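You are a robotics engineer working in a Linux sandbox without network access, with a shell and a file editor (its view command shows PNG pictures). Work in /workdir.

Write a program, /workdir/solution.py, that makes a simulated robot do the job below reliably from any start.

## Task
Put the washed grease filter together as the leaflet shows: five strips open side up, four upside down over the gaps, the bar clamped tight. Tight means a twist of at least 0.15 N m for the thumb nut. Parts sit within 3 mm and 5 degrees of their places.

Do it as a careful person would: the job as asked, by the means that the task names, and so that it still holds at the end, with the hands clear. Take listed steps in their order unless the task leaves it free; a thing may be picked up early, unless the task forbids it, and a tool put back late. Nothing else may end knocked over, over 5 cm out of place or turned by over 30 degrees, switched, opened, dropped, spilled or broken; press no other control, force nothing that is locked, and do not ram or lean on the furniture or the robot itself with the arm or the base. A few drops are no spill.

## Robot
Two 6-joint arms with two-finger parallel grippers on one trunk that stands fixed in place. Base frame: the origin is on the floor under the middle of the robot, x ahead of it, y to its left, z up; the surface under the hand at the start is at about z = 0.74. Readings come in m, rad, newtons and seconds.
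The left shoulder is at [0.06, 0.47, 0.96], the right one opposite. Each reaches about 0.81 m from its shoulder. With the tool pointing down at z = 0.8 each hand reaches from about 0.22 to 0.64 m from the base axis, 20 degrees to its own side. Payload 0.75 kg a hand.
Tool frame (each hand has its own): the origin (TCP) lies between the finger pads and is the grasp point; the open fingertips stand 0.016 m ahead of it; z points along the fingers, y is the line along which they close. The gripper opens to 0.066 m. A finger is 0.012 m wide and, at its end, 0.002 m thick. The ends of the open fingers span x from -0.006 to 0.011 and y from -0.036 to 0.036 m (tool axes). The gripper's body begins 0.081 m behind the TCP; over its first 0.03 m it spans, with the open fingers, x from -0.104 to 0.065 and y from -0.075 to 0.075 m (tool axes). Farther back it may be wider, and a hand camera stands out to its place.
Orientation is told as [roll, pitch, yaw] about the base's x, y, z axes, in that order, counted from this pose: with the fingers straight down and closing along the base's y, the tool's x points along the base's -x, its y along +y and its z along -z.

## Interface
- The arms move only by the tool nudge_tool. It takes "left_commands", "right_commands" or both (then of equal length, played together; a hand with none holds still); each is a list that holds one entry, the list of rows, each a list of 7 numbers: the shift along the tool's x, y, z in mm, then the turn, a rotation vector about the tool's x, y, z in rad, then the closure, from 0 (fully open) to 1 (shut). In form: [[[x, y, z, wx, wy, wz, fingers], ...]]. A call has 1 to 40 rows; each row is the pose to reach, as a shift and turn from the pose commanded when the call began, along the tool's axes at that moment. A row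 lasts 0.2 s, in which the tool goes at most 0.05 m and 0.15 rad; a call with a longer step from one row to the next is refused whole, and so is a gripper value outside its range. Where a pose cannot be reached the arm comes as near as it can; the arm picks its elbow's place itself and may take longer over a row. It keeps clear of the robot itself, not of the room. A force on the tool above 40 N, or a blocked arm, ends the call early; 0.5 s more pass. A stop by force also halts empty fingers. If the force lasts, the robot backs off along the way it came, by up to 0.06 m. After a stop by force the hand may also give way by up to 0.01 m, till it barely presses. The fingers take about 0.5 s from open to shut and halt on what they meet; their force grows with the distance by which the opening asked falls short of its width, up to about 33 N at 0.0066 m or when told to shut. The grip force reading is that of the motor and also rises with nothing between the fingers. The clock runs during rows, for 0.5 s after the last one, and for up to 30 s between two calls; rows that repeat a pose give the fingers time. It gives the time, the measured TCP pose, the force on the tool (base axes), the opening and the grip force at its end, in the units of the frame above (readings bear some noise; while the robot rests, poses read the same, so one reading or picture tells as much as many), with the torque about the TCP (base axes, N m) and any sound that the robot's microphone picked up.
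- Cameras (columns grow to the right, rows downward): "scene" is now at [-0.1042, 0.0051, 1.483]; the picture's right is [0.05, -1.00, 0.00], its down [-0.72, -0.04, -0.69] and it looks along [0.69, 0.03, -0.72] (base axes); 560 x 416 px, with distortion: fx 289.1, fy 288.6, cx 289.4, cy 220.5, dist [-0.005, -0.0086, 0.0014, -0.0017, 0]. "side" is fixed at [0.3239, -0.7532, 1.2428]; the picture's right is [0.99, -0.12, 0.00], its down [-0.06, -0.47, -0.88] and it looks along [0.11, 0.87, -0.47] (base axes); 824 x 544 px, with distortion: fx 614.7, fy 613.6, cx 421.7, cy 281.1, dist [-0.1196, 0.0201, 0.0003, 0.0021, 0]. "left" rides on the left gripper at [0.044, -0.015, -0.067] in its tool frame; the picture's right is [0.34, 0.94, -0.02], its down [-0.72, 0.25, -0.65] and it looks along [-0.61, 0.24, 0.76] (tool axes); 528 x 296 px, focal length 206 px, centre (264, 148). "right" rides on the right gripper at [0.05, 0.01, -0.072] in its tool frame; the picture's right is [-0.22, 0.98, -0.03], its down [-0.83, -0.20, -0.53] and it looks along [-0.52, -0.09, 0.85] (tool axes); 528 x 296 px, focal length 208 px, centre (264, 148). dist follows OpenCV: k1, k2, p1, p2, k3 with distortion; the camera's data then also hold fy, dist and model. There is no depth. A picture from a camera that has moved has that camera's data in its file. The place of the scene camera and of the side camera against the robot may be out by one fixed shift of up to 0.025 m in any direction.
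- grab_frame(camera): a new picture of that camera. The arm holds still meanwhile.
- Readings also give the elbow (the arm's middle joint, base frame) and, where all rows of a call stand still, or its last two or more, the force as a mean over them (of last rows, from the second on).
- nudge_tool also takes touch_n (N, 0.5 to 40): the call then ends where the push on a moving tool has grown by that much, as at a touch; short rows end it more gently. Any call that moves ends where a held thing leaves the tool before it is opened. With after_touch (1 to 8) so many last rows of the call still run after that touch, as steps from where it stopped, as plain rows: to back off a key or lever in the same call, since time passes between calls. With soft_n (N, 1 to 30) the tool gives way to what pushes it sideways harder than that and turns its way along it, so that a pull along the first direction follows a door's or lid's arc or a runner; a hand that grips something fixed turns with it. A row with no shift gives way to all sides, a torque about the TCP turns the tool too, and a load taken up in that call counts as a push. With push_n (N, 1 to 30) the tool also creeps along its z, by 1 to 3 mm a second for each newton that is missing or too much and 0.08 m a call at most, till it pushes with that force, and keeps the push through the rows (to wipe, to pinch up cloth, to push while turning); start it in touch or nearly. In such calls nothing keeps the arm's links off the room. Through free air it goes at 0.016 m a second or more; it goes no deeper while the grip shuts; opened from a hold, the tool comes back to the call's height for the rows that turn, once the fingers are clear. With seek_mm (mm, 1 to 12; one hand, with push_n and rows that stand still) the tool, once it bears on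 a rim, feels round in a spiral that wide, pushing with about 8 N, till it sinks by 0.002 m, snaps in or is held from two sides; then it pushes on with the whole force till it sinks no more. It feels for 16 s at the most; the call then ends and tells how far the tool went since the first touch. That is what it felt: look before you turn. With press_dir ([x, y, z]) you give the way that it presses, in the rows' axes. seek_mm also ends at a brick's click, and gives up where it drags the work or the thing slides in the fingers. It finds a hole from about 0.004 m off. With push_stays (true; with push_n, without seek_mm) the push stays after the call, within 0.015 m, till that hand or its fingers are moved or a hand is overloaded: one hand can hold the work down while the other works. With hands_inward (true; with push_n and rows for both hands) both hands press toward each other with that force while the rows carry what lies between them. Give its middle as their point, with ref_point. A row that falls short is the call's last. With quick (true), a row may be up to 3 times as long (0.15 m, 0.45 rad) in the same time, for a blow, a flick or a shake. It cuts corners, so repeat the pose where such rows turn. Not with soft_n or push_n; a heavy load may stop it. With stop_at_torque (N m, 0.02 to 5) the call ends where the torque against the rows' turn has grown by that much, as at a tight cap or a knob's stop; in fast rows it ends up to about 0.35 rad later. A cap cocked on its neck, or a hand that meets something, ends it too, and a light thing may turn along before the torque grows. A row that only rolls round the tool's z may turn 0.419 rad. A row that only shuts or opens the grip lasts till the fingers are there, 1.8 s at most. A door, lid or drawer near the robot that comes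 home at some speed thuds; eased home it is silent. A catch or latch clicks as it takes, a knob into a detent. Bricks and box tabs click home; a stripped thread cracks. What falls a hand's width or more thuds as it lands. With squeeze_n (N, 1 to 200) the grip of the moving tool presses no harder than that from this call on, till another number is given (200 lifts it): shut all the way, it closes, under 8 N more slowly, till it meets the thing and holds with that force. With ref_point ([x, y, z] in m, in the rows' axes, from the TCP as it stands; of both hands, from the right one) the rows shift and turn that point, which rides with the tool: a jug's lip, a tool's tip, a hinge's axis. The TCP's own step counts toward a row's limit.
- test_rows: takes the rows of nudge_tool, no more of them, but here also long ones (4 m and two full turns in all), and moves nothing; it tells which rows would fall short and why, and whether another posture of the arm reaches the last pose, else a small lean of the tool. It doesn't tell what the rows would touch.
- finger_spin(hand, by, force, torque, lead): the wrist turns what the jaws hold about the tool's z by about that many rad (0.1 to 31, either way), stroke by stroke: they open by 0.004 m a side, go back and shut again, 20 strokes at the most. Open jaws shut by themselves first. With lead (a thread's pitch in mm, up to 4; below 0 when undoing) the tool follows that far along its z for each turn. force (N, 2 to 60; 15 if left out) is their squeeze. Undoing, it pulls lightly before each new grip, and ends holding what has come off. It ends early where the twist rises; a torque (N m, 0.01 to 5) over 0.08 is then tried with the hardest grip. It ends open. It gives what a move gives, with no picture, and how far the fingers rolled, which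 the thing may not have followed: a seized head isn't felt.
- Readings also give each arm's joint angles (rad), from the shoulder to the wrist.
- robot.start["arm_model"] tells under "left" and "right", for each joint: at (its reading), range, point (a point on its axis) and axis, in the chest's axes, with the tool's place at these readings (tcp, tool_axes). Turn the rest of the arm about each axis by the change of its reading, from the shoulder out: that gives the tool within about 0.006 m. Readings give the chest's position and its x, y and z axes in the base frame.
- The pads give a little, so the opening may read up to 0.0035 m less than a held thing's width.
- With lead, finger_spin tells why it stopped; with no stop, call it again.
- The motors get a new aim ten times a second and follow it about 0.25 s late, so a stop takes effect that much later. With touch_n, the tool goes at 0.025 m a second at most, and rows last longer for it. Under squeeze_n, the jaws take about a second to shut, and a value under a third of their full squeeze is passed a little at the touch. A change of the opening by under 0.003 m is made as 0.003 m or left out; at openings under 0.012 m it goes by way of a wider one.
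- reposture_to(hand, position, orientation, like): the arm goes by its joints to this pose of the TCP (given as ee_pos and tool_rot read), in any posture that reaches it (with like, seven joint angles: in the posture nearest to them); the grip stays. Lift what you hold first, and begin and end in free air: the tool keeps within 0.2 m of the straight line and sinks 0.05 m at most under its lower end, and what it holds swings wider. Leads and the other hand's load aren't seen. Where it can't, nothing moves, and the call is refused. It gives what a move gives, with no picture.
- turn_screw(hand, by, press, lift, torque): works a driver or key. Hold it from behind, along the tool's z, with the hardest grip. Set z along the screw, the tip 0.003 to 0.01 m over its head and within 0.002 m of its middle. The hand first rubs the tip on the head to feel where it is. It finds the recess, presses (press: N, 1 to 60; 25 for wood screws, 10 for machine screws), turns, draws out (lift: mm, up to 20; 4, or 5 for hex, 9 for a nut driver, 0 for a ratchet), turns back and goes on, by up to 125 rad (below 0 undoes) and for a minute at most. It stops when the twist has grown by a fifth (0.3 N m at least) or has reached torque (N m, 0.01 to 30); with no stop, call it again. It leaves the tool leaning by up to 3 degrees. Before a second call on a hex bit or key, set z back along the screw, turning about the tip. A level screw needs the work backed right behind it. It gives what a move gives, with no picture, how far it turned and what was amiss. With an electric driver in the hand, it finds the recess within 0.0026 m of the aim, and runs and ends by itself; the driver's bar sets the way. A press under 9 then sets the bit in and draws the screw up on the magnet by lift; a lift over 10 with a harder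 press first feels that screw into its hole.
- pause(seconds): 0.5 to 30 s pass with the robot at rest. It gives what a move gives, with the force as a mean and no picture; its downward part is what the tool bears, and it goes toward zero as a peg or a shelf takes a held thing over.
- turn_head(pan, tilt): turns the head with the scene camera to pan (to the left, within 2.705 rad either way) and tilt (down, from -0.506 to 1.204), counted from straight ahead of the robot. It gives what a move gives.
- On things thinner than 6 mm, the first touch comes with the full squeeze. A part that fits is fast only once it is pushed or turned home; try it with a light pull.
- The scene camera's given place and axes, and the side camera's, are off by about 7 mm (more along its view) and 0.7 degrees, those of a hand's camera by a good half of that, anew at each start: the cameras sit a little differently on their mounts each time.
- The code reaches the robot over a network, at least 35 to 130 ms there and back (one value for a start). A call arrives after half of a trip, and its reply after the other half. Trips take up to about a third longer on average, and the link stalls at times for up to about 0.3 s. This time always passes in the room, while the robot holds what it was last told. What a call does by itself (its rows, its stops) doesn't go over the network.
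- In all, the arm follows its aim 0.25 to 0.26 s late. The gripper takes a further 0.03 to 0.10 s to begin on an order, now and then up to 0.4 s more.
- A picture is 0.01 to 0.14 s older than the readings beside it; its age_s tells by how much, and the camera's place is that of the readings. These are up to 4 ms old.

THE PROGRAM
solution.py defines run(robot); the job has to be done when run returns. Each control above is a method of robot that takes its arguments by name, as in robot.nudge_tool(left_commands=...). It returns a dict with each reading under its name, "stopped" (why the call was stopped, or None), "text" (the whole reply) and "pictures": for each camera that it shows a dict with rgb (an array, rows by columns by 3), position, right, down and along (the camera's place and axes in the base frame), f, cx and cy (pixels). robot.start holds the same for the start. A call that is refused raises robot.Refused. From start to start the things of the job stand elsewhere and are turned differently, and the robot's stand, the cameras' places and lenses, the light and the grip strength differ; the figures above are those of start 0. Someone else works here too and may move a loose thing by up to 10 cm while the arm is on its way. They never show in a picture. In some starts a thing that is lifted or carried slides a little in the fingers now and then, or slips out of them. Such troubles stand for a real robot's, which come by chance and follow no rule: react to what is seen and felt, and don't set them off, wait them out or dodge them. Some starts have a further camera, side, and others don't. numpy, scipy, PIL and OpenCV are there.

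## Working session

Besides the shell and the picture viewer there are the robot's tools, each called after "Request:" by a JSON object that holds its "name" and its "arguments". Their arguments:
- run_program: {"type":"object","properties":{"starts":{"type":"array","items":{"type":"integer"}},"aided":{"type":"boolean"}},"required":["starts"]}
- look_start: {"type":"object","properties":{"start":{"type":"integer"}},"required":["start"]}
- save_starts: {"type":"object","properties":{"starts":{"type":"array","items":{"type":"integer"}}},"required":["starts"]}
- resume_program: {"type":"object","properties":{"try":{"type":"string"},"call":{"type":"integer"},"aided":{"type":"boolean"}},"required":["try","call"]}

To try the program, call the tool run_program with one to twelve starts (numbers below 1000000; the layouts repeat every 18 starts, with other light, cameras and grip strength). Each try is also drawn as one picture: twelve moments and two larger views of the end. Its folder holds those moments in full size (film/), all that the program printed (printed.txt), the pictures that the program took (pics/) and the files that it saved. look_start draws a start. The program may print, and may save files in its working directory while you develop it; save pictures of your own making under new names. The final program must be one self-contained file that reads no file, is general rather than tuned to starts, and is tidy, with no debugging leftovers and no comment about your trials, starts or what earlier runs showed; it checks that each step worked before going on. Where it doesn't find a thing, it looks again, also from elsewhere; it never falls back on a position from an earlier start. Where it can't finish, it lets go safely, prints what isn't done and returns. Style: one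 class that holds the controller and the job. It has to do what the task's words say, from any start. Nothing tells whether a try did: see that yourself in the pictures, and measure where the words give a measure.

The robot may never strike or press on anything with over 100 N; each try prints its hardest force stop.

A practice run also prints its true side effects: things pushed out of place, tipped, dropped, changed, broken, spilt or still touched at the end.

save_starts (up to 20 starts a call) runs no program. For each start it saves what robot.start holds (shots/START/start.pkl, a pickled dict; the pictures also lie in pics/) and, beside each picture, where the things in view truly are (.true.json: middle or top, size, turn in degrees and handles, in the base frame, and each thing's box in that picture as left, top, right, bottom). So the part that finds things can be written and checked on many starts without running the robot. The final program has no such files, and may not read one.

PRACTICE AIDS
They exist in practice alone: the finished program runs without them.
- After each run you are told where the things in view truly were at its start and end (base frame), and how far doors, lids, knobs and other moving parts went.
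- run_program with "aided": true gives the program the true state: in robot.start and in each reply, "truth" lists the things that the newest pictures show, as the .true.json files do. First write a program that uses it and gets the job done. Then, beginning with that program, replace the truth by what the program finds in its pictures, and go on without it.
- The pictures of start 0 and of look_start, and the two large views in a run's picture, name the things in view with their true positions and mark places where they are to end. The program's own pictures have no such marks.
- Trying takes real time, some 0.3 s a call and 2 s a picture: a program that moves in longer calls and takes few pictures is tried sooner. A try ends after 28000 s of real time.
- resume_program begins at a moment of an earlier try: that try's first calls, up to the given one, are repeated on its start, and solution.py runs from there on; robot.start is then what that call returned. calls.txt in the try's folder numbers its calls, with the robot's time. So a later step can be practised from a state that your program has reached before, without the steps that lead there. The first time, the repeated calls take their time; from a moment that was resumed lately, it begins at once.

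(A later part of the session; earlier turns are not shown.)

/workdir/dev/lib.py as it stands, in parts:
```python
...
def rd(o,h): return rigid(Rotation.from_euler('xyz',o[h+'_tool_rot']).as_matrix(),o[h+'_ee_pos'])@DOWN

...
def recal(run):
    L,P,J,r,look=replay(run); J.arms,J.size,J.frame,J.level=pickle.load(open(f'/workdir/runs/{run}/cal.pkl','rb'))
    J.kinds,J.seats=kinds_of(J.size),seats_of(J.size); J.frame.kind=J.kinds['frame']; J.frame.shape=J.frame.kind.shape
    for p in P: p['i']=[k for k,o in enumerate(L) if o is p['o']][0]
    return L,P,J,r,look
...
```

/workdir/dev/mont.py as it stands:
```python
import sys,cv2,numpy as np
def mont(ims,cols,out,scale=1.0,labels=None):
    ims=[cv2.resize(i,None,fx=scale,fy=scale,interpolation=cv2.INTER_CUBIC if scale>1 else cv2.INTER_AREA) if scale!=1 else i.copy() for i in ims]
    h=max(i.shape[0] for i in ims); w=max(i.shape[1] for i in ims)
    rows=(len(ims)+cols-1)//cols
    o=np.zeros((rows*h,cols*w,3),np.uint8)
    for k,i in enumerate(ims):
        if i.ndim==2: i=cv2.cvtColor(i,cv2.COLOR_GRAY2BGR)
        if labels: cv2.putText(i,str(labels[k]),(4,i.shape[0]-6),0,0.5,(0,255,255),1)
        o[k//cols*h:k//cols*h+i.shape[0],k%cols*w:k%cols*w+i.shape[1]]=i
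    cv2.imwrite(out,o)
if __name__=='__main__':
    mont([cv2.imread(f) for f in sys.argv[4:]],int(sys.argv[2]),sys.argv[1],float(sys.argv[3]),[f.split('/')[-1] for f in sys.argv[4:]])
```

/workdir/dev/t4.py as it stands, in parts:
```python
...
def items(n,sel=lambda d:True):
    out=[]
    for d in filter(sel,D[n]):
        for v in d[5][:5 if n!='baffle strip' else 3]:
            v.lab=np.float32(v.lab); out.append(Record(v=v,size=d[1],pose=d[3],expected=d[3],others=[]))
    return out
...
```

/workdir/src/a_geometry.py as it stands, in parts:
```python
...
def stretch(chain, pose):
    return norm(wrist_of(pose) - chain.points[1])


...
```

Request:
{"name": "run_program", "arguments": {"starts": [1,2,3,4,5,8], "aided": true}}

```text
start 1: the program ran to its end; ended at 1876 s after 1068 calls; force stops 0; side effects: none; picture: runs/017_start1/film.png
truly, at the start (base frame, m): filter frame middle [0.503, -0.008, 0.765], turned -103.0 degrees; baffle strip middle [0.528, 0.161, 0.75], turned 77.0 degrees; baffle strip middle [0.539, 0.21, 0.75], turned 77.0 degrees; baffle strip middle [0.528, 0.266, 0.75], turned 75.0 degrees; baffle strip middle [0.57, 0.305, 0.75], turned 74.0 degrees; baffle strip middle [0.475, 0.374, 0.75], turned 87.0 degrees; baffle strip middle [0.45, -0.174, 0.75], turned 77.0 degrees; baffle strip middle [0.437, -0.229, 0.75], turned -110.0 degrees; baffle strip middle [0.424, -0.285, 0.75], turned 77.0 degrees; baffle strip middle [0.385, -0.338, 0.75], turned 90.0 degrees; clamp bar middle [0.352, 0.026, 0.755], turned -107.0 degrees; thumb nut middle [0.382, 0.299, 0.75], turned -150.0 degrees; thumb nut middle [0.405, -0.403, 0.741], turned 11.0 degrees; filter parts board middle [0.462, 0.002, 0.736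], turned -103.0 degrees
truly, at the end (base frame, m): filter frame middle [0.422, -0.188, 0.765], turned -103.0 degrees; baffle strip middle [0.413, -0.234, 0.753], turned 77.0 degrees; baffle strip middle [0.434, -0.141, 0.753], turned 77.0 degrees; baffle strip middle [0.444, -0.095, 0.753], turned 77.0 degrees; baffle strip middle [0.423, -0.188, 0.753], turned 77.0 degrees; baffle strip middle [0.402, -0.281, 0.753], turned 77.0 degrees; baffle strip middle [0.438, -0.117, 0.761], turned 78.0 degrees; baffle strip middle [0.418, -0.21, 0.761], turned -103.0 degrees; baffle strip middle [0.406, -0.258, 0.761], turned 77.0 degrees; baffle strip middle [0.427, -0.163, 0.761], turned 76.0 degrees; clamp bar middle [0.423, -0.188, 0.783], turned -103.0 degrees; thumb nut middle [0.394, -0.31, 0.783], turned -73.0 degrees; thumb nut middle [0.451, -0.065, 0.783], turned -109.0 degrees
                                                                                                                                                                                                                                                                                                                                                                                                                                                                                                                                                                                                                                                                                                                                                                                                                                                                                                                                                                                                                                                                                                                                                                                                                                                                                                                                                                                                                                                                                                                                                          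                                                                                                                                                                                                                                                                                                                                                                                                                                                                                                                                                                                                                                                                                                                                                                                                                                                                                                                                                                                        
calls 1069 pics 271 real 1844 cpu 129 robot 1876

start 2: the program ran to its end; ended at 839 s after 456 calls; force stops 0; side effects: none; picture: runs/017_start2/film.png
truly, at the start (base frame, m): filter frame middle [0.475, 0.09, 0.769], turned -86.0 degrees; baffle strip middle [0.439, 0.268, 0.754], turned -90.0 degrees; baffle strip middle [0.298, 0.388, 0.754], turned 159.0 degrees; baffle strip middle [0.432, 0.354, 0.754], turned -80.0 degrees; baffle strip middle [0.44, 0.413, 0.754], turned 93.0 degrees; baffle strip middle [0.468, 0.488, 0.754], turned -72.0 degrees; baffle strip middle [0.479, -0.077, 0.754], turned -83.0 degrees; baffle strip middle [0.488, -0.142, 0.754], turned -86.0 degrees; baffle strip middle [0.487, -0.202, 0.754], turned -80.0 degrees; baffle strip middle [0.495, -0.261, 0.754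], turned -84.0 degrees; clamp bar middle [0.349, 0.023, 0.759], turned -82.0 degrees; thumb nut middle [0.569, 0.279, 0.754], turned -172.0 degrees; thumb nut middle [0.379, -0.191, 0.754], turned 55.0 degrees; filter parts board middle [0.43, 0.087, 0.74], turned -87.0 degrees
truly, at the end (base frame, m): filter frame middle [0.479, 0.081, 0.769], turned -85.0 degrees; baffle strip middle [0.476, 0.131, 0.757], turned -85.0 degrees; baffle strip middle [0.472, 0.18, 0.757], turned 95.0 degrees; baffle strip middle [0.478, 0.081, 0.757], turned -85.0 degrees; baffle strip middle [0.483, 0.032, 0.757], turned 95.0 degrees; baffle strip middle [0.488, -0.018, 0.757], turned 95.0 degrees; baffle strip middle [0.48, -0.081, 0.754], turned -85.0 degrees; baffle strip middle [0.486, 0.007, 0.765], turned -85.0 degrees; baffle strip middle [0.487, -0.202, 0.754], turned -80.0 degrees; baffle strip middle [0.496, -0.26, 0.754], turned -84.0 degrees; clamp bar middle [0.349, 0.024, 0.759], turned -82.0 degrees; thumb nut middle [0.569, 0.279, 0.754], turned -172.0 degrees; thumb nut middle [0.379, -0.191, 0.754], turned 55.0 degrees
                                                                                                                                                                                                                                                                                                                                                                                                                                                                                                                                                                                                                                                                                                                                                                                                                                                                                                                                                                                                                                                                                                                                                                                                                                                                                                   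                                                                                                                                                                                                                                                                                                                                                                                                                                                                                                                                                                                                                                                                                                                                                                                                                                                                                                                                                                                                                                                                                                                                                                                                                                                  
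calls 457 pics 141 real 771 cpu 152 robot 840

start 3: the program ran to its end; ended at 2625 s after 1819 calls; force stops 0; side effects: none; picture: runs/017_start3/film.png
truly, at the start (base frame, m): filter frame middle [0.527, 0.021, 0.772], turned -98.0 degrees; baffle strip middle [0.546, 0.199, 0.758], turned 86.0 degrees; baffle strip middle [0.558, 0.246, 0.758], turned 83.0 degrees; baffle strip middle [0.417, 0.282, 0.758], turned -9.0 degrees; baffle strip middle [0.584, 0.341, 0.758], turned 135.0 degrees; baffle strip middle [0.519, 0.453, 0.754], turned 29.0 degrees; baffle strip middle [0.506, -0.133, 0.758], turned -100.0 degrees; baffle strip middle [0.49, -0.192, 0.758], turned -105.0 degrees; baffle strip middle [0.517, -0.252, 0.758], turned -97.0 degrees; baffle strip middle [0.468, -0.301, 0.758], turned -111.0 degrees; clamp bar middle [0.399, 0.029, 0.763], turned 84.0 degrees; thumb nut middle [0.365, 0.129, 0.758], turned 39.0 degrees; thumb nut middle [0.442, -0.37, 0.749], turned 139.0 degrees; filter parts board middle [0.504, 0.031, 0.744], turned -97.0 degrees; leaflet middle [0.772, -0.062, 0.871], turned -93.0 degrees
truly, at the end (base frame, m): filter frame middle [0.42, -0.064, 0.772], turned -97.0 degrees; baffle strip middle [0.427, -0.02, 0.761], turned 83.0 degrees; baffle strip middle [0.432, 0.024, 0.761], turned 83.0 degrees; baffle strip middle [0.42, -0.064, 0.761], turned -97.0 degrees; baffle strip middle [0.415, -0.108, 0.761], turned 83.0 degrees; baffle strip middle [0.408, -0.151, 0.761], turned -98.0 degrees; baffle strip middle [0.429, 0.003, 0.768], turned 83.0 degrees; baffle strip middle [0.412, -0.129, 0.768], turned -97.0 degrees; baffle strip middle [0.418, -0.084, 0.768], turned -98.0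 degrees; baffle strip middle [0.422, -0.042, 0.768], turned -97.0 degrees; clamp bar middle [0.542, 0.368, 0.763], turned 173.0 degrees; thumb nut middle [0.365, 0.129, 0.758], turned 39.0 degrees; thumb nut middle [0.442, -0.371, 0.746], turned 137.0 degrees
                                                                                                                                                                                                                                                                                                                                                                                                                                                                                                                                                                                                                                                                                                                                                                                                                                                                                                                                                                                                                                                                                                                                                                                                                                                                                                                                                                                                                                                                                                                                                                                                                                                                                                                                                                                                                                                                                                                                                                                                                                                                                                                                                                                                                           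                                                                                                                                                                                                                                                                                                                       
calls 1820 pics 449 real 2361 cpu 193 robot 2625

start 4: the program ran to its end; ended at 733 s after 383 calls; force stops 0; side effects: none; picture: runs/017_start4/film.png
truly, at the start (base frame, m): filter frame middle [0.451, 0.121, 0.781], turned -85.0 degrees; baffle strip middle [0.42, 0.296, 0.766], turned 99.0 degrees; baffle strip middle [0.399, 0.371, 0.766], turned 102.0 degrees; baffle strip middle [0.385, 0.425, 0.766], turned 93.0 degrees; baffle strip middle [0.232, 0.486, 0.766], turned -169.0 degrees; baffle strip middle [0.366, 0.501, 0.766], turned 106.0 degrees; baffle strip middle [0.472, -0.056, 0.766], turned 97.0 degrees; baffle strip middle [0.461, -0.123, 0.766], turned 95.0 degrees; baffle strip middle [0.481, -0.173, 0.766], turned 98.0 degrees; baffle strip middle [0.494, -0.241, 0.766], turned 109.0 degrees; clamp bar middle [0.313, 0.126, 0.771], turned 88.0 degrees; thumb nut middle [0.422, 0.56, 0.754], turned 107.0 degrees; thumb nut middle [0.307, -0.176, 0.766], turned -25.0 degrees; filter parts board middle [0.408, 0.122, 0.752], turned -82.0 degrees
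truly, at the end (base frame, m): filter frame middle [0.451, 0.121, 0.781], turned -86.0 degrees; baffle strip middle [0.447, 0.169, 0.769], turned 94.0 degrees; baffle strip middle [0.45, 0.122, 0.769], turned 94.0 degrees; baffle strip middle [0.453, 0.074, 0.769], turned 94.0 degrees; baffle strip middle [0.232, 0.486, 0.766], turned -169.0 degrees; baffle strip middle [0.444, 0.217, 0.769], turned 94.0 degrees; baffle strip middle [0.472, -0.056, 0.766], turned 97.0 degrees; baffle strip middle [0.461, -0.123, 0.766], turned 95.0 degrees; baffle strip middle [0.481, -0.173, 0.766], turned 98.0 degrees; baffle strip middle [0.495, -0.241, 0.766], turned 109.0 degrees; clamp bar middle [0.313, 0.126, 0.771], turned 88.0 degrees; thumb nut middle [0.422, 0.56, 0.754], turned 107.0 degrees; thumb nut middle [0.307, -0.176, 0.766], turned -25.0 degrees
                                                                                                                                                                                                                                                                                                                                                                                                                                                                                                                                                                                                                                                                                                                                                                                                                                                                                                                                                                                                                                                                                                                                                                                                                                                                                                                                                                                                                                                                                                                                                                                              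                                                                                                                                                                                                                                                                                                                                                                                                                                                                                                                                                                                                                                                                                                                                                                                                                                                                                                                                                       
calls 384 pics 127 real 672 cpu 153 robot 733

start 5: the program ran to its end; ended at 1164 s after 721 calls; force stops 2, the hardest at 40 N; side effects: none; picture: runs/017_start5/film.png
truly, at the start (base frame, m): filter frame middle [0.498, -0.045, 0.764], turned -95.0 degrees; baffle strip middle [0.505, 0.132, 0.75], turned 87.0 degrees; baffle strip middle [0.52, 0.185, 0.75], turned 82.0 degrees; baffle strip middle [0.525, 0.237, 0.75], turned 81.0 degrees; baffle strip middle [0.501, 0.304, 0.75], turned -91.0 degrees; baffle strip middle [0.493, 0.357, 0.75], turned -88.0 degrees; baffle strip middle [0.468, -0.206, 0.75], turned -101.0 degrees; baffle strip middle [0.501, -0.283, 0.75], turned -94.0 degrees; baffle strip middle [0.494, -0.346, 0.75], turned -102.0 degrees; baffle strip middle [0.458, -0.396, 0.75], turned -110.0 degrees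; clamp bar middle [0.352, -0.033, 0.755], turned 100.0 degrees; thumb nut middle [0.391, 0.304, 0.75], turned 60.0 degrees; thumb nut middle [0.326, -0.395, 0.75], turned 109.0 degrees; filter parts board middle [0.466, -0.044, 0.736], turned -93.0 degrees
truly, at the end (base frame, m): filter frame middle [0.485, -0.132, 0.764], turned -94.0 degrees; baffle strip middle [0.489, -0.086, 0.753], turned 86.0 degrees; baffle strip middle [0.493, -0.039, 0.753], turned 86.0 degrees; baffle strip middle [0.486, -0.131, 0.753], turned 86.0 degrees; baffle strip middle [0.482, -0.177, 0.753], turned -94.0 degrees; baffle strip middle [0.479, -0.223, 0.753], turned 86.0 degrees; baffle strip middle [0.48, -0.2, 0.761], turned -94.0 degrees; baffle strip middle [0.484, -0.154, 0.761], turned -94.0 degrees; baffle strip middle [0.486, -0.111, 0.761], turned -94.0 degrees; baffle strip middle [0.462, -0.396, 0.75], turned -112.0 degrees; clamp bar middle [0.352, -0.033, 0.755], turned 100.0 degrees; thumb nut middle [0.391, 0.304, 0.75], turned 60.0 degrees; thumb nut middle [0.326, -0.395, 0.75], turned 109.0 degrees
                                                                                                                                                                                                                                                                                                                                                                                                                                                                                                                                                                                                                                                                                                                                                                                                                                                                                                                                                                                                                                                                                                                                                                                                                                                                                                                      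                                                                                                                                                                                                                                                                                                                                                                                                                                                                                                                                                                                                                                                                                                                                                                                                                                                                                                                                                                                                                                                                                                                                                                                                                             
calls 722 pics 201 real 1134 cpu 109 robot 1164

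start 8: the program ran to its end; ended at 637 s after 412 calls; force stops 1, the hardest at 42 N; side effects: none; picture: runs/017_start8/film.png
truly, at the start (base frame, m): filter frame middle [0.463, 0.013, 0.778], turned -84.0 degrees; baffle strip middle [0.444, 0.187, 0.764], turned 89.0 degrees; baffle strip middle [0.445, 0.241, 0.764], turned 96.0 degrees; baffle strip middle [0.446, 0.298, 0.764], turned 105.0 degrees; baffle strip middle [0.415, 0.355, 0.764], turned 96.0 degrees; baffle strip middle [0.392, 0.449, 0.76], turned 58.0 degrees; baffle strip middle [0.481, -0.16, 0.764], turned 101.0 degrees; baffle strip middle [0.48, -0.212, 0.764], turned 101.0 degrees; baffle strip middle [0.518, -0.257, 0.764], turned 94.0 degrees; baffle strip middle [0.517, -0.316, 0.764], turned 97.0 degrees; clamp bar middle [0.319, -0.009, 0.769], turned -86.0 degrees; thumb nut middle [0.283, 0.27, 0.764], turned -48.0 degrees; thumb nut middle [0.49, -0.409, 0.753], turned -174.0 degrees; filter parts board middle [0.442, 0.016, 0.751], turned -84.0 degrees; leaflet middle [0.757, -0.018, 0.878], turned -88.0 degrees
truly, at the end (base frame, m): filter frame middle [0.244, 0.24, 0.773], turned -86.0 degrees; baffle strip middle [0.242, 0.284, 0.763], turned 94.0 degrees; baffle strip middle [0.246, 0.24, 0.763], turned 94.0 degrees; baffle strip middle [0.239, 0.328, 0.763], turned 94.0 degrees; baffle strip middle [0.426, 0.355, 0.764], turned 96.0 degrees; baffle strip middle [0.392, 0.449, 0.76], turned 58.0 degrees; baffle strip middle [0.481, -0.16, 0.764], turned 101.0 degrees; baffle strip middle [0.48, -0.212, 0.764], turned 101.0 degrees; baffle strip middle [0.518, -0.257, 0.764], turned 94.0 degrees; baffle strip middle [0.517, -0.316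, 0.764], turned 97.0 degrees; clamp bar middle [0.195, -0.01, 0.058], turned -76.0 degrees; thumb nut middle [0.242, 0.381, 0.757], turned 120.0 degrees; thumb nut middle [0.49, -0.409, 0.753], turned -174.0 degrees
                                                                                                                                                                                                                                                                                                                                                                                                                                                                                                                                                                                                                                                                                                                                                                                                                                                                                                                                                                                                                                                                                                                                                                                                                                                                                                                                                                                                                                                                                                                                                                                                                                                                                                                                                                                                                                                                                                                                                                                                                                                                                                                                                                                                                                                                       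                                                                                                                                                                                                                                                                               
calls 413 pics 135 real 657 cpu 60 robot 637
```

```bash
cd /workdir && for k in 1 2 3 4 5 8; do echo == $k; grep -E -A1 "Setback|Not done|Traceback|misfit" runs/017_start$k/printed.txt | grep -v '^--' | cut -c1-200; done
```

```text
== 1
misfit [0.4 0.5 0.4 0.7 0.5 0.4 0.5 0.4 0.7 0.4 0.2 0.3 0.6 0.5 0.5 0.4 0.5 0.5] size 0.9573367080802251
   refind [0.58 0.58 0.26 0.39 0.24 0.27 0.54]
Setback: the fingers didn't get down round a upper strip
   at call 479
Setback: a nut isn't where it was
   at call 617
Setback: the nut won't go into its place
   at call 867
== 2
misfit [0.4 0.3 0.2 0.5 0.5 0.3 0.2 0.2 0.3 0.3 0.4 1.3 0.6 0.4 0.9 0.7 0.6 0.8] size 0.9904552067209202
   refind [0.65 0.65 0.33 0.3  0.33 0.33 0.22]
Setback: the fingers didn't get down round a upper strip
   at call 270
Setback: the fingers didn't get down round a upper strip
   at call 330
Setback: a upper strip isn't where it was
   at call 385
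Setback: the fingers didn't close on a upper strip
   at call 444
Not done: a upper strip isn't in its place; a upper strip isn't in its place; a upper strip isn't in its place; a bar isn't in its place; a nut isn't in its place; a nut isn't in its place

== 3
misfit [0.1 0.4 0.2 0.7 0.1 0.3 0.6 0.4 0.3 0.1 0.4 0.4 0.9 0.8 0.3 0.6 0.5 0.4] size 0.8845234692122416
   refind [0.57 0.57 0.3  0.28 0.38 0.57 0.57]
Setback: the lower strip isn't seen in the hand
   at call 196
Setback: the parts don't stay in their places
   at call 942
Setback: the parts don't stay in their places
   at call 1607
Setback: the left arm stopped short: stopped in row 4 (left hand): the held thing left the tool; the commanded pose is now the measured one
   at call 1808
Not done: a bar isn't in its place; a nut isn't in its place; a nut isn't in its place

== 4
misfit [0.2 0.4 0.6 0.4 0.3 0.2 0.4 0.3 0.3 0.6 0.4 0.5 0.4 0.4 0.3 0.7 0.6 0.5] size 0.9602724320099154
   refind [0.65 0.65 0.26 0.29 0.22 0.19 0.19]
Setback: the left arm stopped short: stopped in row 2 (left hand): the held thing left the tool; the commanded pose is now the measured one
   at call 190
Setback: the left arm stopped short: row 20 (row 20: the arm would meet the robot's body; short by 0.011 m and 0.07 rad)
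   at call 265
Setback: the left arm stopped short: row 16 (row 16: the arm would meet the robot's body; short by 0.011 m and 0.087 rad)
   at call 318
Setback: a lower strip isn't where it was
   at call 372
Not done: a lower strip isn't in its place; a upper strip isn't in its place; a upper strip isn't in its place; a upper strip isn't in its place; a upper strip isn't in its place; a bar isn't in its p

== 5
misfit [0.2 0.4 0.5 0.5 0.3 0.6 0.4 0.6 0.3 0.7 0.7 0.6 0.9 0.5 0.4 0.3 0.6 0.2] size 0.9249473189677152
   refind [0.65 0.65 0.3  0.65 0.25 0.29 0.24]
Setback: the right arm stopped short: row 3 (row 3: joint 2 at its end (1 is at the shoulder); short by 0.01 m and 0.017 rad)
   at call 371
Setback: the right arm stopped short: row 3 (row 3: joint 2 at its end (1 is at the shoulder); short by 0.011 m and 0.017 rad)
   at call 496
Setback: the right arm stopped short: stopped in row 2 (right hand): the force on the tool passed its limit at 40 N (the readings are from after the stop); the commanded pose is now the measured one
   at call 608
Setback: the frame isn't where it was
   at call 707
Not done: a upper strip isn't in its place; a bar isn't in its place; a nut isn't in its place; a nut isn't in its place

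== 8
misfit [0.3 0.6 0.5 1.1 0.3 0.7 0.4 0.8 0.6 0.4 0.5 0.6 0.7 1.3 0.6 0.9 0.4 0.5] size 0.8797025933381808
   refind [0.61 0.61 0.3  0.31 0.23 0.22 0.23]
Setback: the left arm stopped short: stopped in row 5 (left hand): the force on the tool passed its limit at 42 N (the readings are from after the stop); the commanded pose is now the measured one
   at call 244
Setback: the frame isn't where it was
   at call 298
Setback: the frame isn't where it was
   at call 350
Setback: the frame isn't where it was
   at call 402
Not done: a lower strip isn't in its place; a lower strip isn't in its place; a upper strip isn't in its place; a upper strip isn't in its place; a upper strip isn't in its place; a upper strip isn't 
```

```bash
cd /workdir && grep -v -E "^ +$|settle" runs/017_start8/printed.txt | cut -c1-170 | tail -62
```

```text
   in [ 1.3 -2.2 13.3] [-3.8, 3.4, 14.4]
   hold 0.74 [  -2.6    1.1    1.5   27.3 -162.4    5.8] err [-0.3  0.3 -0.7] tilt 9/8
   frame 0.67 350 [ 0.2 -0.8 -6.1]
   in [ 1.1 -1.4  6.5] [-10.1, 13.3, 3.6]
   hold 0.71 [ -0.6   0.2  -0.3   1.5 -16.    0.6] err [ 0.1  0.6 -2.1] tilt 1/2
   frame 0.69 336 [-0.7 -0.2  6.2]
   in [-0.7  1.1  1.8] [-11.0, 12.7, 0.3]
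   in [-1.4  1.   2.9] [1.8, -0.9, 3.7]
   frame 0.61 794 [0.  0.9 4. ]
   seated 0.86 [-0.1 -0.6  0.3  0.7 -0.6  0.2] TRUE [ 0.1  1.  10. ]
   seated 0.82 [-0.1 -0.3 -0.2  0.4  0.4  0.3] TRUE [ 0.4  1.1 10. ]
MOVE lower strip left cost 1.0 lean 0.00 [  0. -14.   3.] seat 88 call 166
   found err [1.  0.1 0.2] tilt 0/0 0.73
   down [ 0.1 -1.4  1.1]
   gap 0.8 of 1.3 20.8
   hold 0.80 [  1.4  -0.8   2.5  -9.2 -23.4  -5.1] err [-1.5  0.2 -2. ] tilt 1/0
   frame 0.64 356 [0.2 0.1 2. ]
   in [-0.8 -0.6 -0.3] [1.3, -0.5, 2.6]
   in [-0.8  0.2  0.9] [2.6, -0.9, 2.9]
   frame 0.61 685 [-0.5 -0.  -2.7]
   seated 0.79 [ 0.2 -0.1  0.1  0.5 -1.4 -6.7] TRUE [-0. -0. 10.]
   seated 0.80 [ 0.1 -0.1  0.1  0.9 -0.8 -0.2] TRUE [ 0.3  0.2 10. ]
   seated 0.81 [ 0.1  0.2  0.1 -9.  -1.7  4. ] TRUE [ 0.5 -0.6 10. ]
MOVE frame left cost 0.2 lean 0.00 [116. -26.  19.] [0.42 0.05] call 190
   frame 0.62 421 [ 0.6 -0.4  0.3]
   found err [0.  0.  0.1] tilt 0/0 0.00
   down [-0.2 -0.4  1.6]
   gap 26.0 of 25.7 20.6
   frame 0.62 827 [-0.8 -0.3  3. ]
MOVE lower strip left cost 0.2 lean -0.16 [0. 0. 3.] seat -44 call 206
   found err [0.5 0.2 0.2] tilt 0/0 0.77
   down [-0.8 -0.6  1.3]
   gap 27.2 of 28.1 21.4
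   hold 0.72 [ 2.1  0.3 -0.5 13.6  9.7  2.2] err [-3.2  1.1  0.3] tilt 1/0
   frame 0.62 272 [ 0.5 -0.5  2.6]
   in [-0.2  0.1  1.8] [1.7, -2.6, 4.4]
   in [ 1.1 -1.4 13.1] [-0.2, 1.3, 13.1]
   hold 0.70 [   0.4    0.4    0.3    5.8 -114.9    4.2] err [-4.3 -0.9 -1.2] tilt 6/9
   frame 0.61 278 [-1.  -0.5  4.5]
   in [ 1.9 -1.6  4.9] [-9.0, 11.5, 2.0]
   in [ 0.9 -1.2 12.4] [-7.9, 11.0, 12.2]
   hold 0.69 [  2.9  -0.2   0.8  10.1 -96.1  -2.9] err [-6.9 -2.5 -2.6] tilt 6/9
   frame 0.64 307 [-2.1 -0.3  8.3]
   SOUND ['heard: thud']
   in [-193.1  238.6   -7.7] [-1.4, 1.0, 29.1]
Setback: the left arm stopped short: stopped in row 5 (left hand): the force on the tool passed its limit at 42 N (the readings are from after the stop); the commanded po
   at call 244
   refind [0.19 0.24 0.38 0.24 0.26 0.26 0.23]
   frame 0.38 752 [-0.  -0.6 -0.1]
Setback: the frame isn't where it was
   at call 298
   refind [0.37 0.23 0.37 0.24 0.25 0.25 0.22]
   frame 0.36 749 [ 0.5 -0.7 -6.3]
Setback: the frame isn't where it was
   at call 350
   refind [0.37 0.23 0.37 0.24 0.26 0.29 0.27]
   frame 0.37 777 [ 0.  -0.1 -2.1]
Setback: the frame isn't where it was
   at call 402
Not done: a lower strip isn't in its place; a lower strip isn't in its place; a upper strip isn't in its place; a upper strip isn't in its place; a upper strip isn't in i

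calls 413 pics 135 real 657 cpu 60 robot 637
```

```bash
cd /workdir && grep -n -B6 -A2 "thud" runs/017_start8/printed.txt | cut -c1-170; cat > dev/t8.py <<'E'
from lib import *
L,P,J,r,look=recal('017_start8')
for i in range(230,246):
    o=L[i]; print(i,o['call'],[ (k[0],len(v[0])) for k,v in o['kw'].items() if 'commands' in k],o['left_ee_pos'],o['left_joint angles'],round(stretch(J.arms['left'].chain,rd(o,'left')),4))
print(J.arms['left'].offsets, J.arms['left'].chain.limits)
E
cd dev && python3 t8.py
```

```text
84-   frame 0.61 278 [-1.  -0.5  4.5]
85-   settle 3 [-0.1  0.2 -1.2 -0.2  0.7 -0.9]
86-   in [ 1.9 -1.6  4.9] [-9.0, 11.5, 2.0]
87-   in [ 0.9 -1.2 12.4] [-7.9, 11.0, 12.2]
88-   hold 0.69 [  2.9  -0.2   0.8  10.1 -96.1  -2.9] err [-6.9 -2.5 -2.6] tilt 6/9
89-   frame 0.64 307 [-2.1 -0.3  8.3]
90:   SOUND ['heard: thud']
91-   settle 5 [-164.   209.4  -16.5 -163.4  203.7  -12. ]
92-   in [-193.1  238.6   -7.7] [-1.4, 1.0, 29.1]
230 nudge_tool [('l', 3)] [0.4314, 0.0052, 0.8081] [0.897, 1.105, 0.0, 0.581, -0.002, 1.447, 1.082] 0.5944
231 nudge_tool [('l', 3)] [0.4326, 0.0029, 0.8108] [0.899, 1.122, 0.0, 0.532, -0.002, 1.473, 1.082] 0.5968
232 nudge_tool [('l', 3)] [0.4324, 0.0042, 0.8079] [0.897, 1.107, 0.0, 0.576, -0.005, 1.443, 1.087] 0.595
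233 nudge_tool [('l', 16)] [0.4346, 0.0021, 0.7998] [0.897, 1.131, 0.0, 0.557, -0.005, 1.431, 1.08] 0.5959
234 nudge_tool [('l', 5)] [0.4336, 0.0025, 0.7926] [0.897, 1.138, 0.0, 0.567, -0.002, 1.419, 1.084] 0.5953
235 nudge_tool [('l', 4)] [0.4342, 0.0026, 0.8206] [0.897, 1.115, 0.0, 0.517, -0.003, 1.491, 1.084] 0.5978
236 grab_frame [] [0.4342, 0.0026, 0.8206] [0.897, 1.115, 0.0, 0.517, -0.003, 1.491, 1.084] 0.5978
237 grab_frame [] [0.4342, 0.0026, 0.8206] [0.897, 1.115, 0.0, 0.517, -0.003, 1.491, 1.084] 0.5978
238 nudge_tool [('l', 3)] [0.4342, 0.0112, 0.8252] [0.862, 1.131, 0.0, 0.469, 0.072, 1.564, 1.038] 0.5999
239 nudge_tool [('l', 4)] [0.418, 0.0316, 0.8022] [0.862, 0.991, 0.0, 0.826, 0.066, 1.37, 1.028] 0.5759
240 nudge_tool [('l', 4)] [0.3899, 0.066, 0.802] [0.862, 0.801, 0.0, 1.199, 0.066, 1.183, 1.009] 0.5309
241 nudge_tool [('l', 5)] [0.3448, 0.1197, 0.7959] [0.864, 0.602, 0.0, 1.606, 0.068, 0.979, 0.995] 0.4613
242 nudge_tool [('l', 6)] [0.272, 0.2084, 0.7948] [0.867, 0.309, 0.0, 2.152, 0.059, 0.681, 0.998] 0.3382
243 nudge_tool [('l', 17)] [0.2434, 0.2403, 0.7868] [0.873, 0.243, 0.0, 2.318, 0.068, 0.586, 0.983] 0.2955
244 nudge_tool [('l', 5)] [0.2432, 0.2401, 0.7869] [0.874, 0.243, 0.0, 2.318, 0.063, 0.586, 0.99] 0.2958
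245 nudge_tool [('l', 7)] [0.2396, 0.2447, 0.8305] [0.874, 0.106, 0.0, 2.297, 0.049, 0.764, 1.002] 0.3014
[ 0.02  0.01 -0.   -0.05  0.   -0.02] [[-3.05  3.05]
 [-1.82  1.22]
 [ 0.03  3.11]
 [-3.05  3.05]
 [-1.83  2.2 ]
 [-3.05  3.05]]
```

```bash
cd /workdir && grep -v -E "^ +$|settle|seated|   frame" runs/017_start2/printed.txt | cut -c1-140 | sed -n '1,16p;45,200p'
```

```text
[0.74 0.7  0.72 0.73 0.74 0.74 0.75 0.74 0.72 0.7  0.72 0.73 0.72 0.71 0.75 0.75 0.72 0.71]
misfit [0.4 0.3 0.2 0.5 0.5 0.3 0.2 0.2 0.3 0.3 0.4 1.3 0.6 0.4 0.9 0.7 0.6 0.8] size 0.9904552067209202
   refind [0.65 0.65 0.33 0.3  0.33 0.33 0.22]
stock
   l 0.86 err [-2.5 -1.2 -0.9] tilt 0/0
   l 0.81 err [-0.8  0.1 -0.9] tilt 0/0
   l 0.80 err [-3.4  0.3 -0.9] tilt 0/0
   l 0.80 err [-1.  -1.1 -0.9] tilt 0/0
   l 0.77 err [-2.6 -1.2 -0.9] tilt 0/0
   n 0.70 err [-1.4  1.3 -0.6] tilt 0/0
   u 0.70 err [-1.6 -0.  -0.9] tilt 0/180
   u 0.69 err [ 0.1  1.1 -0.9] tilt 0/180
   b 0.69 err [ 0.4 -0.3 -1. ] tilt 0/0
   u 0.68 err [ 0.1  0.4 -0.9] tilt 0/180
   u 0.66 err [ 1.9 -0.2 -0.9] tilt 0/180
   n 0.61 err [-0.1  1.1 -0.6] tilt 0/0
MOVE lower strip left cost 2.1 lean 0.32 [ 15. -15.   5.] seat -99 call 204
   found err [-5.2  0.1 -0.9] tilt 0/0 0.80
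   down [ 0.6 -0.  -0.3]
   gap 1.1 of 1.3 28.1
   hold 0.69 [-2.1  0.4 -0.7 43.7 -1.5 12. ] err [-0.9 -1.2 -1.8] tilt 3/1
   in [-0.3 -0.3 -0.4] [0.2, -1.0, 1.8]
   in [-0.7 -1.2  1.7] [-1.5, 1.4, 4.3]
MOVE upper strip right cost 1.6 lean 0.32 [-30.   0.   5.] seat -74 call 232
   found err [-0.5 -0.1 -0.9] tilt 0/180 0.88
   down [-0.6 -1.  -2.1]
   gap 30.7 of 31.6 28.4
   hold 0.86 [-1.2 -0.   0.2 25.4 26.1 -7.2] err [-0.7  0.9  0.1] tilt 1/179
   in [-0.2 -0.5 -2.1] [-3.8, -8.3, 2.8]
   in [0.  1.7 2.5] [-7.7, -13.0, 5.7]
MOVE upper strip right cost 5.5 lean 0.16 [-30.   0.   5.] [ 0.32 -0.19] call 258
   found err [-0.   1.  -0.9] tilt 0/180 0.84
   down [ 3.1  4.3 24.6]
Setback: the fingers didn't get down round a upper strip
   at call 270
   refind [0.58 0.58 0.33 0.26 0.32 0.27 0.28]
stock
   n 0.72 err [-2.   1.1 -0.6] tilt 0/0
   u 0.69 err [-2.1 -0.2 -0.9] tilt 0/180
   u 0.67 err [ 1.1 -0.5 -0.9] tilt 0/180
   b 0.67 err [-0.2 -0.7 -1. ] tilt 0/0
   u 0.63 err [-1.5  0.7 -0.9] tilt 0/180
   n 0.58 err [-0.9  0.3 -0.6] tilt 0/0
MOVE upper strip right cost 2.9 lean 0.00 [-15.   0.   5.] [ 0.32 -0.19] call 322
   found err [-1.4  0.9 -0.9] tilt 0/180 0.89
   down [ 1.3  0.6 10.8]
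Setback: the fingers didn't get down round a upper strip
   at call 330
   refind [0.57 0.57 0.32 0.28 0.31 0.26 0.31]
stock
   u 0.75 err [  3.1  -6.9 -23.9] tilt 0/180
   n 0.69 err [-2.1  1.  -0.6] tilt 0/0
   u 0.68 err [-3.  -1.5 -0.9] tilt 0/180
   b 0.67 err [-0.  -1.8 -1. ] tilt 0/0
   u 0.66 err [ 0.9 -0.6 -0.9] tilt 0/180
   n 0.57 err [-0.7  0.5 -0.6] tilt 0/0
MOVE upper strip left cost 7.2 lean -0.16 [-45.   0.   9.] [0.43 0.29] call 382
Setback: a upper strip isn't where it was
   at call 385
   refind [0.58 0.58 0.38 0.31 0.31 0.26 0.31]
stock
   n 0.73 err [-2.1  0.9 -0.6] tilt 0/0
   u 0.70 err [-3.2 -1.  -0.9] tilt 0/180
   u 0.66 err [-4.  15.6 13.1] tilt 36/0
   u 0.65 err [-3.3 -1.2 -0.9] tilt 0/180
   b 0.64 err [-0.1 -1.6 -1. ] tilt 0/0
   n 0.62 err [-0.5  0.6 -0.6] tilt 0/0
MOVE upper strip left cost 1.3 lean 0.00 [0. 0. 5.] seat 74 call 436
   found err [-4.2 16.6 13. ] tilt 36/0 0.60
   down [3.2 4.4 1.9]
   gap 0.0 of 31.6 21.4
Setback: the fingers didn't close on a upper strip
   at call 444
Not done: a upper strip isn't in its place; a upper strip isn't in its place; a upper strip isn't in its place; a bar isn't in its place; a 

calls 457 pics 141 real 771 cpu 152 robot 840
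```

```bash
cd /workdir && grep -v -E "^ +$|seated" runs/017_start2/printed.txt | cut -c1-120 | sed -n '18,100p'
```

```text
MOVE lower strip left cost 0.0 lean 0.00 [0. 0. 5.] seat 50 call 103
   found err [-0.7 -0.3 -0.9] tilt 0/0 0.82
   settle 4 [-0.7  1.6 -1.5]
   down [-0.6  1.   0.2]
   gap 30.6 of 31.6 27.7
   hold 0.67 [  0.7  -0.7   0.9   7.2 -14.   -0.2] err [ 0.4 -0.3 -1.1] tilt 1/0
   frame 0.62 367 [ 0.2 -0.4 -0.7]
   settle 2 [ 0.7 -0.1 -0.5  0.7  0.3  0.2]
   in [-1.2 -0.7  1.6] [1.9, 0.0, 1.8]
   in [ 1.  -1.5  3.6] [0.1, -0.6, 1.9]
   frame 0.65 900 [-0.3 -0.4 -1.7]
MOVE lower strip left cost 0.0 lean 0.00 [0. 0. 5.] seat 0 call 128
   found err [-1.9 -1.8 -0.9] tilt 0/0 0.86
   settle 2 [ 0.4 -1.1  1.2]
   down [-0.3 -0.8 -0.4]
   gap 30.6 of 31.6 28.2
   hold 0.68 [  3.   -0.8   1.7  15.  -11.8   1.5] err [-2.2 -1.9 -2.6] tilt 1/0
   frame 0.63 394 [-0.4  0.3  0.1]
   settle 4 [-0.8 -0.7 -0.8 -0.8 -0.4 -0.9]
   in [-1.9 -0.4 -2.2] [-2.0, 2.8, 1.4]
   in [-2.1 -0.3  0.4] [-6.4, 5.3, 4.5]
   frame 0.63 867 [ 0.6 -0.1 -0.8]
MOVE lower strip left cost 0.2 lean -0.16 [0. 0. 5.] seat -50 call 154
   found err [-3.1 -0.1 -0.9] tilt 0/0 0.85
   settle 2 [0.5 0.9 1.8]
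   down [-0.1  0.8  1.9]
   gap 30.6 of 31.6 27.7
   hold 0.68 [ 0.9 -0.7 -0.7 15.6 16.6 -6.6] err [-0.6 -0.6  0.1] tilt 2/1
   frame 0.60 348 [-0.3 -0.   0.6]
   settle 2 [-0.6  0.3 -0.9 -0.6  0.5 -1. ]
   in [-1.  -0.3 -0. ] [-1.3, 1.8, 1.6]
   in [-1.8 -0.3  2.9] [-8.3, 9.1, 6.7]
   frame 0.59 871 [ 0.2  0.3 -0.4]
MOVE lower strip left cost 1.1 lean 0.00 [  0. -15.   5.] seat 99 call 178
   found err [-2.7 -1.3 -0.9] tilt 0/0 0.85
   settle 3 [ 0.8 -1.   1.1]
   down [ 0.  -0.4  1.6]
   gap 1.1 of 1.3 27.9
   hold 0.71 [-1.7 -0.9  1.8 -9.8 -5.9 -2.4] err [ 1.1 -0.  -2. ] tilt 1/1
   frame 0.53 295 [-0.1 -0.5 -4.5]
   settle 3 [ 0.3  0.8 -0.2  0.3  0.7  0.1]
   in [-0.5  0.  -0.6] [1.3, -0.1, 2.1]
   in [ 0.9 -0.5  1. ] [2.3, -0.4, 1.6]
   frame 0.61 737 [ 0.1 -0.   4.5]
MOVE lower strip left cost 2.1 lean 0.32 [ 15. -15.   5.] seat -99 call 204
   found err [-5.2  0.1 -0.9] tilt 0/0 0.80
   settle 1 [0.2 1.1 0.2]
   down [ 0.6 -0.  -0.3]
   gap 1.1 of 1.3 28.1
   hold 0.69 [-2.1  0.4 -0.7 43.7 -1.5 12. ] err [-0.9 -1.2 -1.8] tilt 3/1
   frame 0.52 223 [-0.2 -0.1 -4.1]
   settle 5 [-0.1  0.9 -1.9 -0.1  0.7 -1.7]
   in [-0.3 -0.3 -0.4] [0.2, -1.0, 1.8]
   in [-0.7 -1.2  1.7] [-1.5, 1.4, 4.3]
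   frame 0.53 690 [0.4 0.4 1.9]
MOVE upper strip right cost 1.6 lean 0.32 [-30.   0.   5.] seat -74 call 232
   found err [-0.5 -0.1 -0.9] tilt 0/180 0.88
   settle 2 [ 0.5  0.1 -0.3]
   down [-0.6 -1.  -2.1]
   gap 30.7 of 31.6 28.4
   hold 0.86 [-1.2 -0.   0.2 25.4 26.1 -7.2] err [-0.7  0.9  0.1] tilt 1/179
   frame 0.58 192 [ 0.2 -0.1 -4. ]
   settle 4 [-0.1 -0.3  0.9 -0.1 -0.5  1.2]
   in [-0.2 -0.5 -2.1] [-3.8, -8.3, 2.8]
   in [0.  1.7 2.5] [-7.7, -13.0, 5.7]
   frame 0.58 575 [-0.4 -0.2  6.7]
MOVE upper strip right cost 5.5 lean 0.16 [-30.   0.   5.] [ 0.32 -0.19] call 258
   found err [-0.   1.  -0.9] tilt 0/180 0.84
   settle 5 [1.9 2.7 5.7]
   down [ 3.1  4.3 24.6]
Setback: the fingers didn't get down round a upper strip
   at call 270
   refind [0.58 0.58 0.33 0.26 0.32 0.27 0.28]
   frame 0.58 1057 [ 0. -0. -0.]
stock
   n 0.72 err [-2.   1.1 -0.6] tilt 0/0
   u 0.69 err [-2.1 -0.2 -0.9] tilt 0/180
   u 0.67 err [ 1.1 -0.5 -0.9] tilt 0/180
   b 0.67 err [-0.2 -0.7 -1. ] tilt 0/0
   u 0.63 err [-1.5  0.7 -0.9] tilt 0/180
   n 0.58 err [-0.9  0.3 -0.6] tilt 0/0
MOVE upper strip right cost 2.9 lean 0.00 [-15.   0.   5.] [ 0.32 -0.19] call 322
   found err [-1.4  0.9 -0.9] tilt 0/180 0.89
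```

```bash
cd /workdir && grep -v -E "^ +$|seated|settle" runs/017_start3/printed.txt | cut -c1-120 | grep -B8 -A16 "isn't seen in the hand"; grep -E "MOVE|UNSEAT|Setback" runs/017_start3/printed.txt | cut -c1-110 | sed -n '1,32p'; grep -B12 "held thing left" runs/017_start3/printed.txt | cut -c1-120
```

```text
   in [ 0.2 -0.7  1. ] [1.9, -1.1, 1.6]
   in [ 0.7 -1.1  3.9] [2.0, -1.3, 4.0]
   frame 0.61 796 [-0.2 -0.2 -0.1]
MOVE lower strip left cost 5.8 lean -0.48 [-27.   0.   4.] [ 0.37 -0.16] call 185
   found err [ 10.7 -10.9  -0.7] tilt 0/0 0.86
   down [-0.1 -1.   0.7]
   gap 27.0 of 28.2 33.2
   hold 0.37 [-1.  -0.4 -0.5  9.2  1.9 -3.2] err [-6.8 25.2  2.9] tilt 1/0
Setback: the lower strip isn't seen in the hand
   at call 196
   refind [0.58 0.58 0.4  0.29 0.27 0.31 0.28]
   frame 0.58 876 [-0.  -0.  -0.1]
stock
   u 0.78 err [ 1.2  0.1 -0.7] tilt 0/180
   l 0.78 err [ 0.8 -0.1 -1. ] tilt 6/7
   l 0.77 err [-0.1  0.1 -0.8] tilt 0/0
   u 0.77 err [ 1.3  0.3 -0.7] tilt 0/180
   b 0.72 err [ 0.9  0.4 -1.4] tilt 0/0
   u 0.70 err [ 1.  -0.4 -0.7] tilt 0/180
   u 0.69 err [-0.2  0.5 -0.7] tilt 0/180
   n 0.69 err [ 0.2  1.  -0.5] tilt 0/0
   n 0.58 err [ 2.  -0.4 -0.7] tilt 22/26
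MOVE lower strip left cost 0.8 lean 0.00 [0. 0. 4.] [0.43 0.35] call 252
   found err [-0.2  0.4 -0.7] tilt 0/0 0.84
   down [-0.9 -2.6  0.7]
MOVE lower strip left cost 0.7 lean -0.32 [0. 0. 4.] seat 44 call 104
MOVE lower strip left cost 1.2 lean 0.16 [ 0. 14.  4.] seat 88 call 131
MOVE lower strip left cost 1.7 lean -0.32 [-27.   0.   4.] seat 0 call 158
MOVE lower strip left cost 5.8 lean -0.48 [-27.   0.   4.] [ 0.37 -0.16] call 185
Setback: the lower strip isn't seen in the hand
MOVE lower strip left cost 0.8 lean 0.00 [0. 0. 4.] [0.43 0.35] call 252
MOVE frame left cost 0.2 lean 0.00 [116.  27.  19.] [0.54 0.2 ] call 269
MOVE lower strip left cost 0.1 lean 0.00 [0. 0. 4.] seat -44 call 288
MOVE lower strip left cost 1.2 lean 0.00 [ 0. 14.  4.] seat -88 call 312
MOVE upper strip right cost 4.1 lean -0.16 [0. 0. 4.] [ 0.46 -0.03] call 336
MOVE upper strip left cost 1.0 lean -0.32 [-13.   0.   4.] seat 66 call 351
MOVE bar left cost 1.5 lean 0.00 [0. 0. 7.] [0.55 0.37] call 376
MOVE frame left cost 0.2 lean 0.00 [116.  27.  19.] [ 0.47 -0.01] call 393
MOVE upper strip right cost 0.0 lean 0.00 [0. 0. 4.] seat -66 call 411
MOVE upper strip right cost 0.4 lean -0.16 [13.  0.  4.] seat -22 call 435
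MOVE frame right cost 0.2 lean 0.00 [-116.  -27.   19.] [ 0.43 -0.06] call 460
MOVE upper strip right cost 0.0 lean 0.00 [0. 0. 4.] seat 22 call 476
MOVE bar left cost 4.1 lean 0.00 [0. 0. 7.] [0.55 0.37] call 497
MOVE bar left cost 4.1 lean 0.00 [0. 0. 7.] [0.55 0.37] call 514
MOVE bar left cost 4.1 lean 0.00 [0. 0. 7.] [0.55 0.37] call 528
MOVE bar left cost 4.1 lean 0.00 [0. 0. 7.] [0.55 0.37] call 541
MOVE bar left cost 4.1 lean 0.00 [0. 0. 7.] [0.55 0.37] call 554
MOVE bar left cost 4.1 lean 0.00 [0. 0. 7.] [0.55 0.37] call 567
MOVE bar left cost 4.1 lean 0.00 [0. 0. 7.] [0.55 0.37] call 580
MOVE bar left cost 4.1 lean 0.00 [0. 0. 7.] [0.55 0.37] call 593
MOVE bar left cost 4.1 lean 0.00 [0. 0. 7.] [0.55 0.37] call 606
MOVE bar left cost 4.1 lean 0.00 [0. 0. 7.] [0.55 0.37] call 619
MOVE bar left cost 4.1 lean 0.00 [0. 0. 7.] [0.55 0.37] call 632
MOVE bar left cost 4.1 lean 0.00 [0. 0. 7.] [0.55 0.37] call 645
MOVE bar left cost 4.1 lean 0.00 [0. 0. 7.] [0.55 0.37] call 658
MOVE bar left cost 4.1 lean 0.00 [0. 0. 7.] [0.55 0.37] call 672
MOVE bar left cost 4.1 lean 0.00 [0. 0. 7.] [0.55 0.37] call 686
MOVE bar left cost 4.1 lean 0.00 [0. 0. 7.] [0.55 0.37] call 1783
   found err [-0.5  0.3 -1.4] tilt 0/0 0.81
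   settle 1 [-0.3 -0.7 -0.5]
   down [-2.2 -1.  -2. ]
   gap 12.4 of 11.7 32.9
   hold 0.69 [  0.4  -0.    0.5 -36.8  -1.7   4.6] err [-0.7 -0.1 -2.1] tilt 2/0
MOVE bar left cost 4.1 lean 0.00 [0. 0. 7.] [0.55 0.37] call 1796
   found err [-0.4 -0.1 -1.4] tilt 0/0 0.81
   settle 1 [-0.8  0.2 -0.6]
   down [ 0.1 -1.1 -0.4]
   gap 12.4 of 11.7 33.1
   hold 0.70 [ -0.4   0.   -0.5 -37.7   3.5   3.3] err [-1.   0.3 -1.5] tilt 2/0
Setback: the left arm stopped short: stopped in row 4 (left hand): the held thing left the tool; the commanded pose is n
```

```bash
cd /workdir && grep -v -E "^ +$|seated|   [lunb] 0" runs/017_start5/printed.txt | cut -c1-125 | sed -n '/call 3[3-6]/,$p' | head -120
```

```text
(no output)
```

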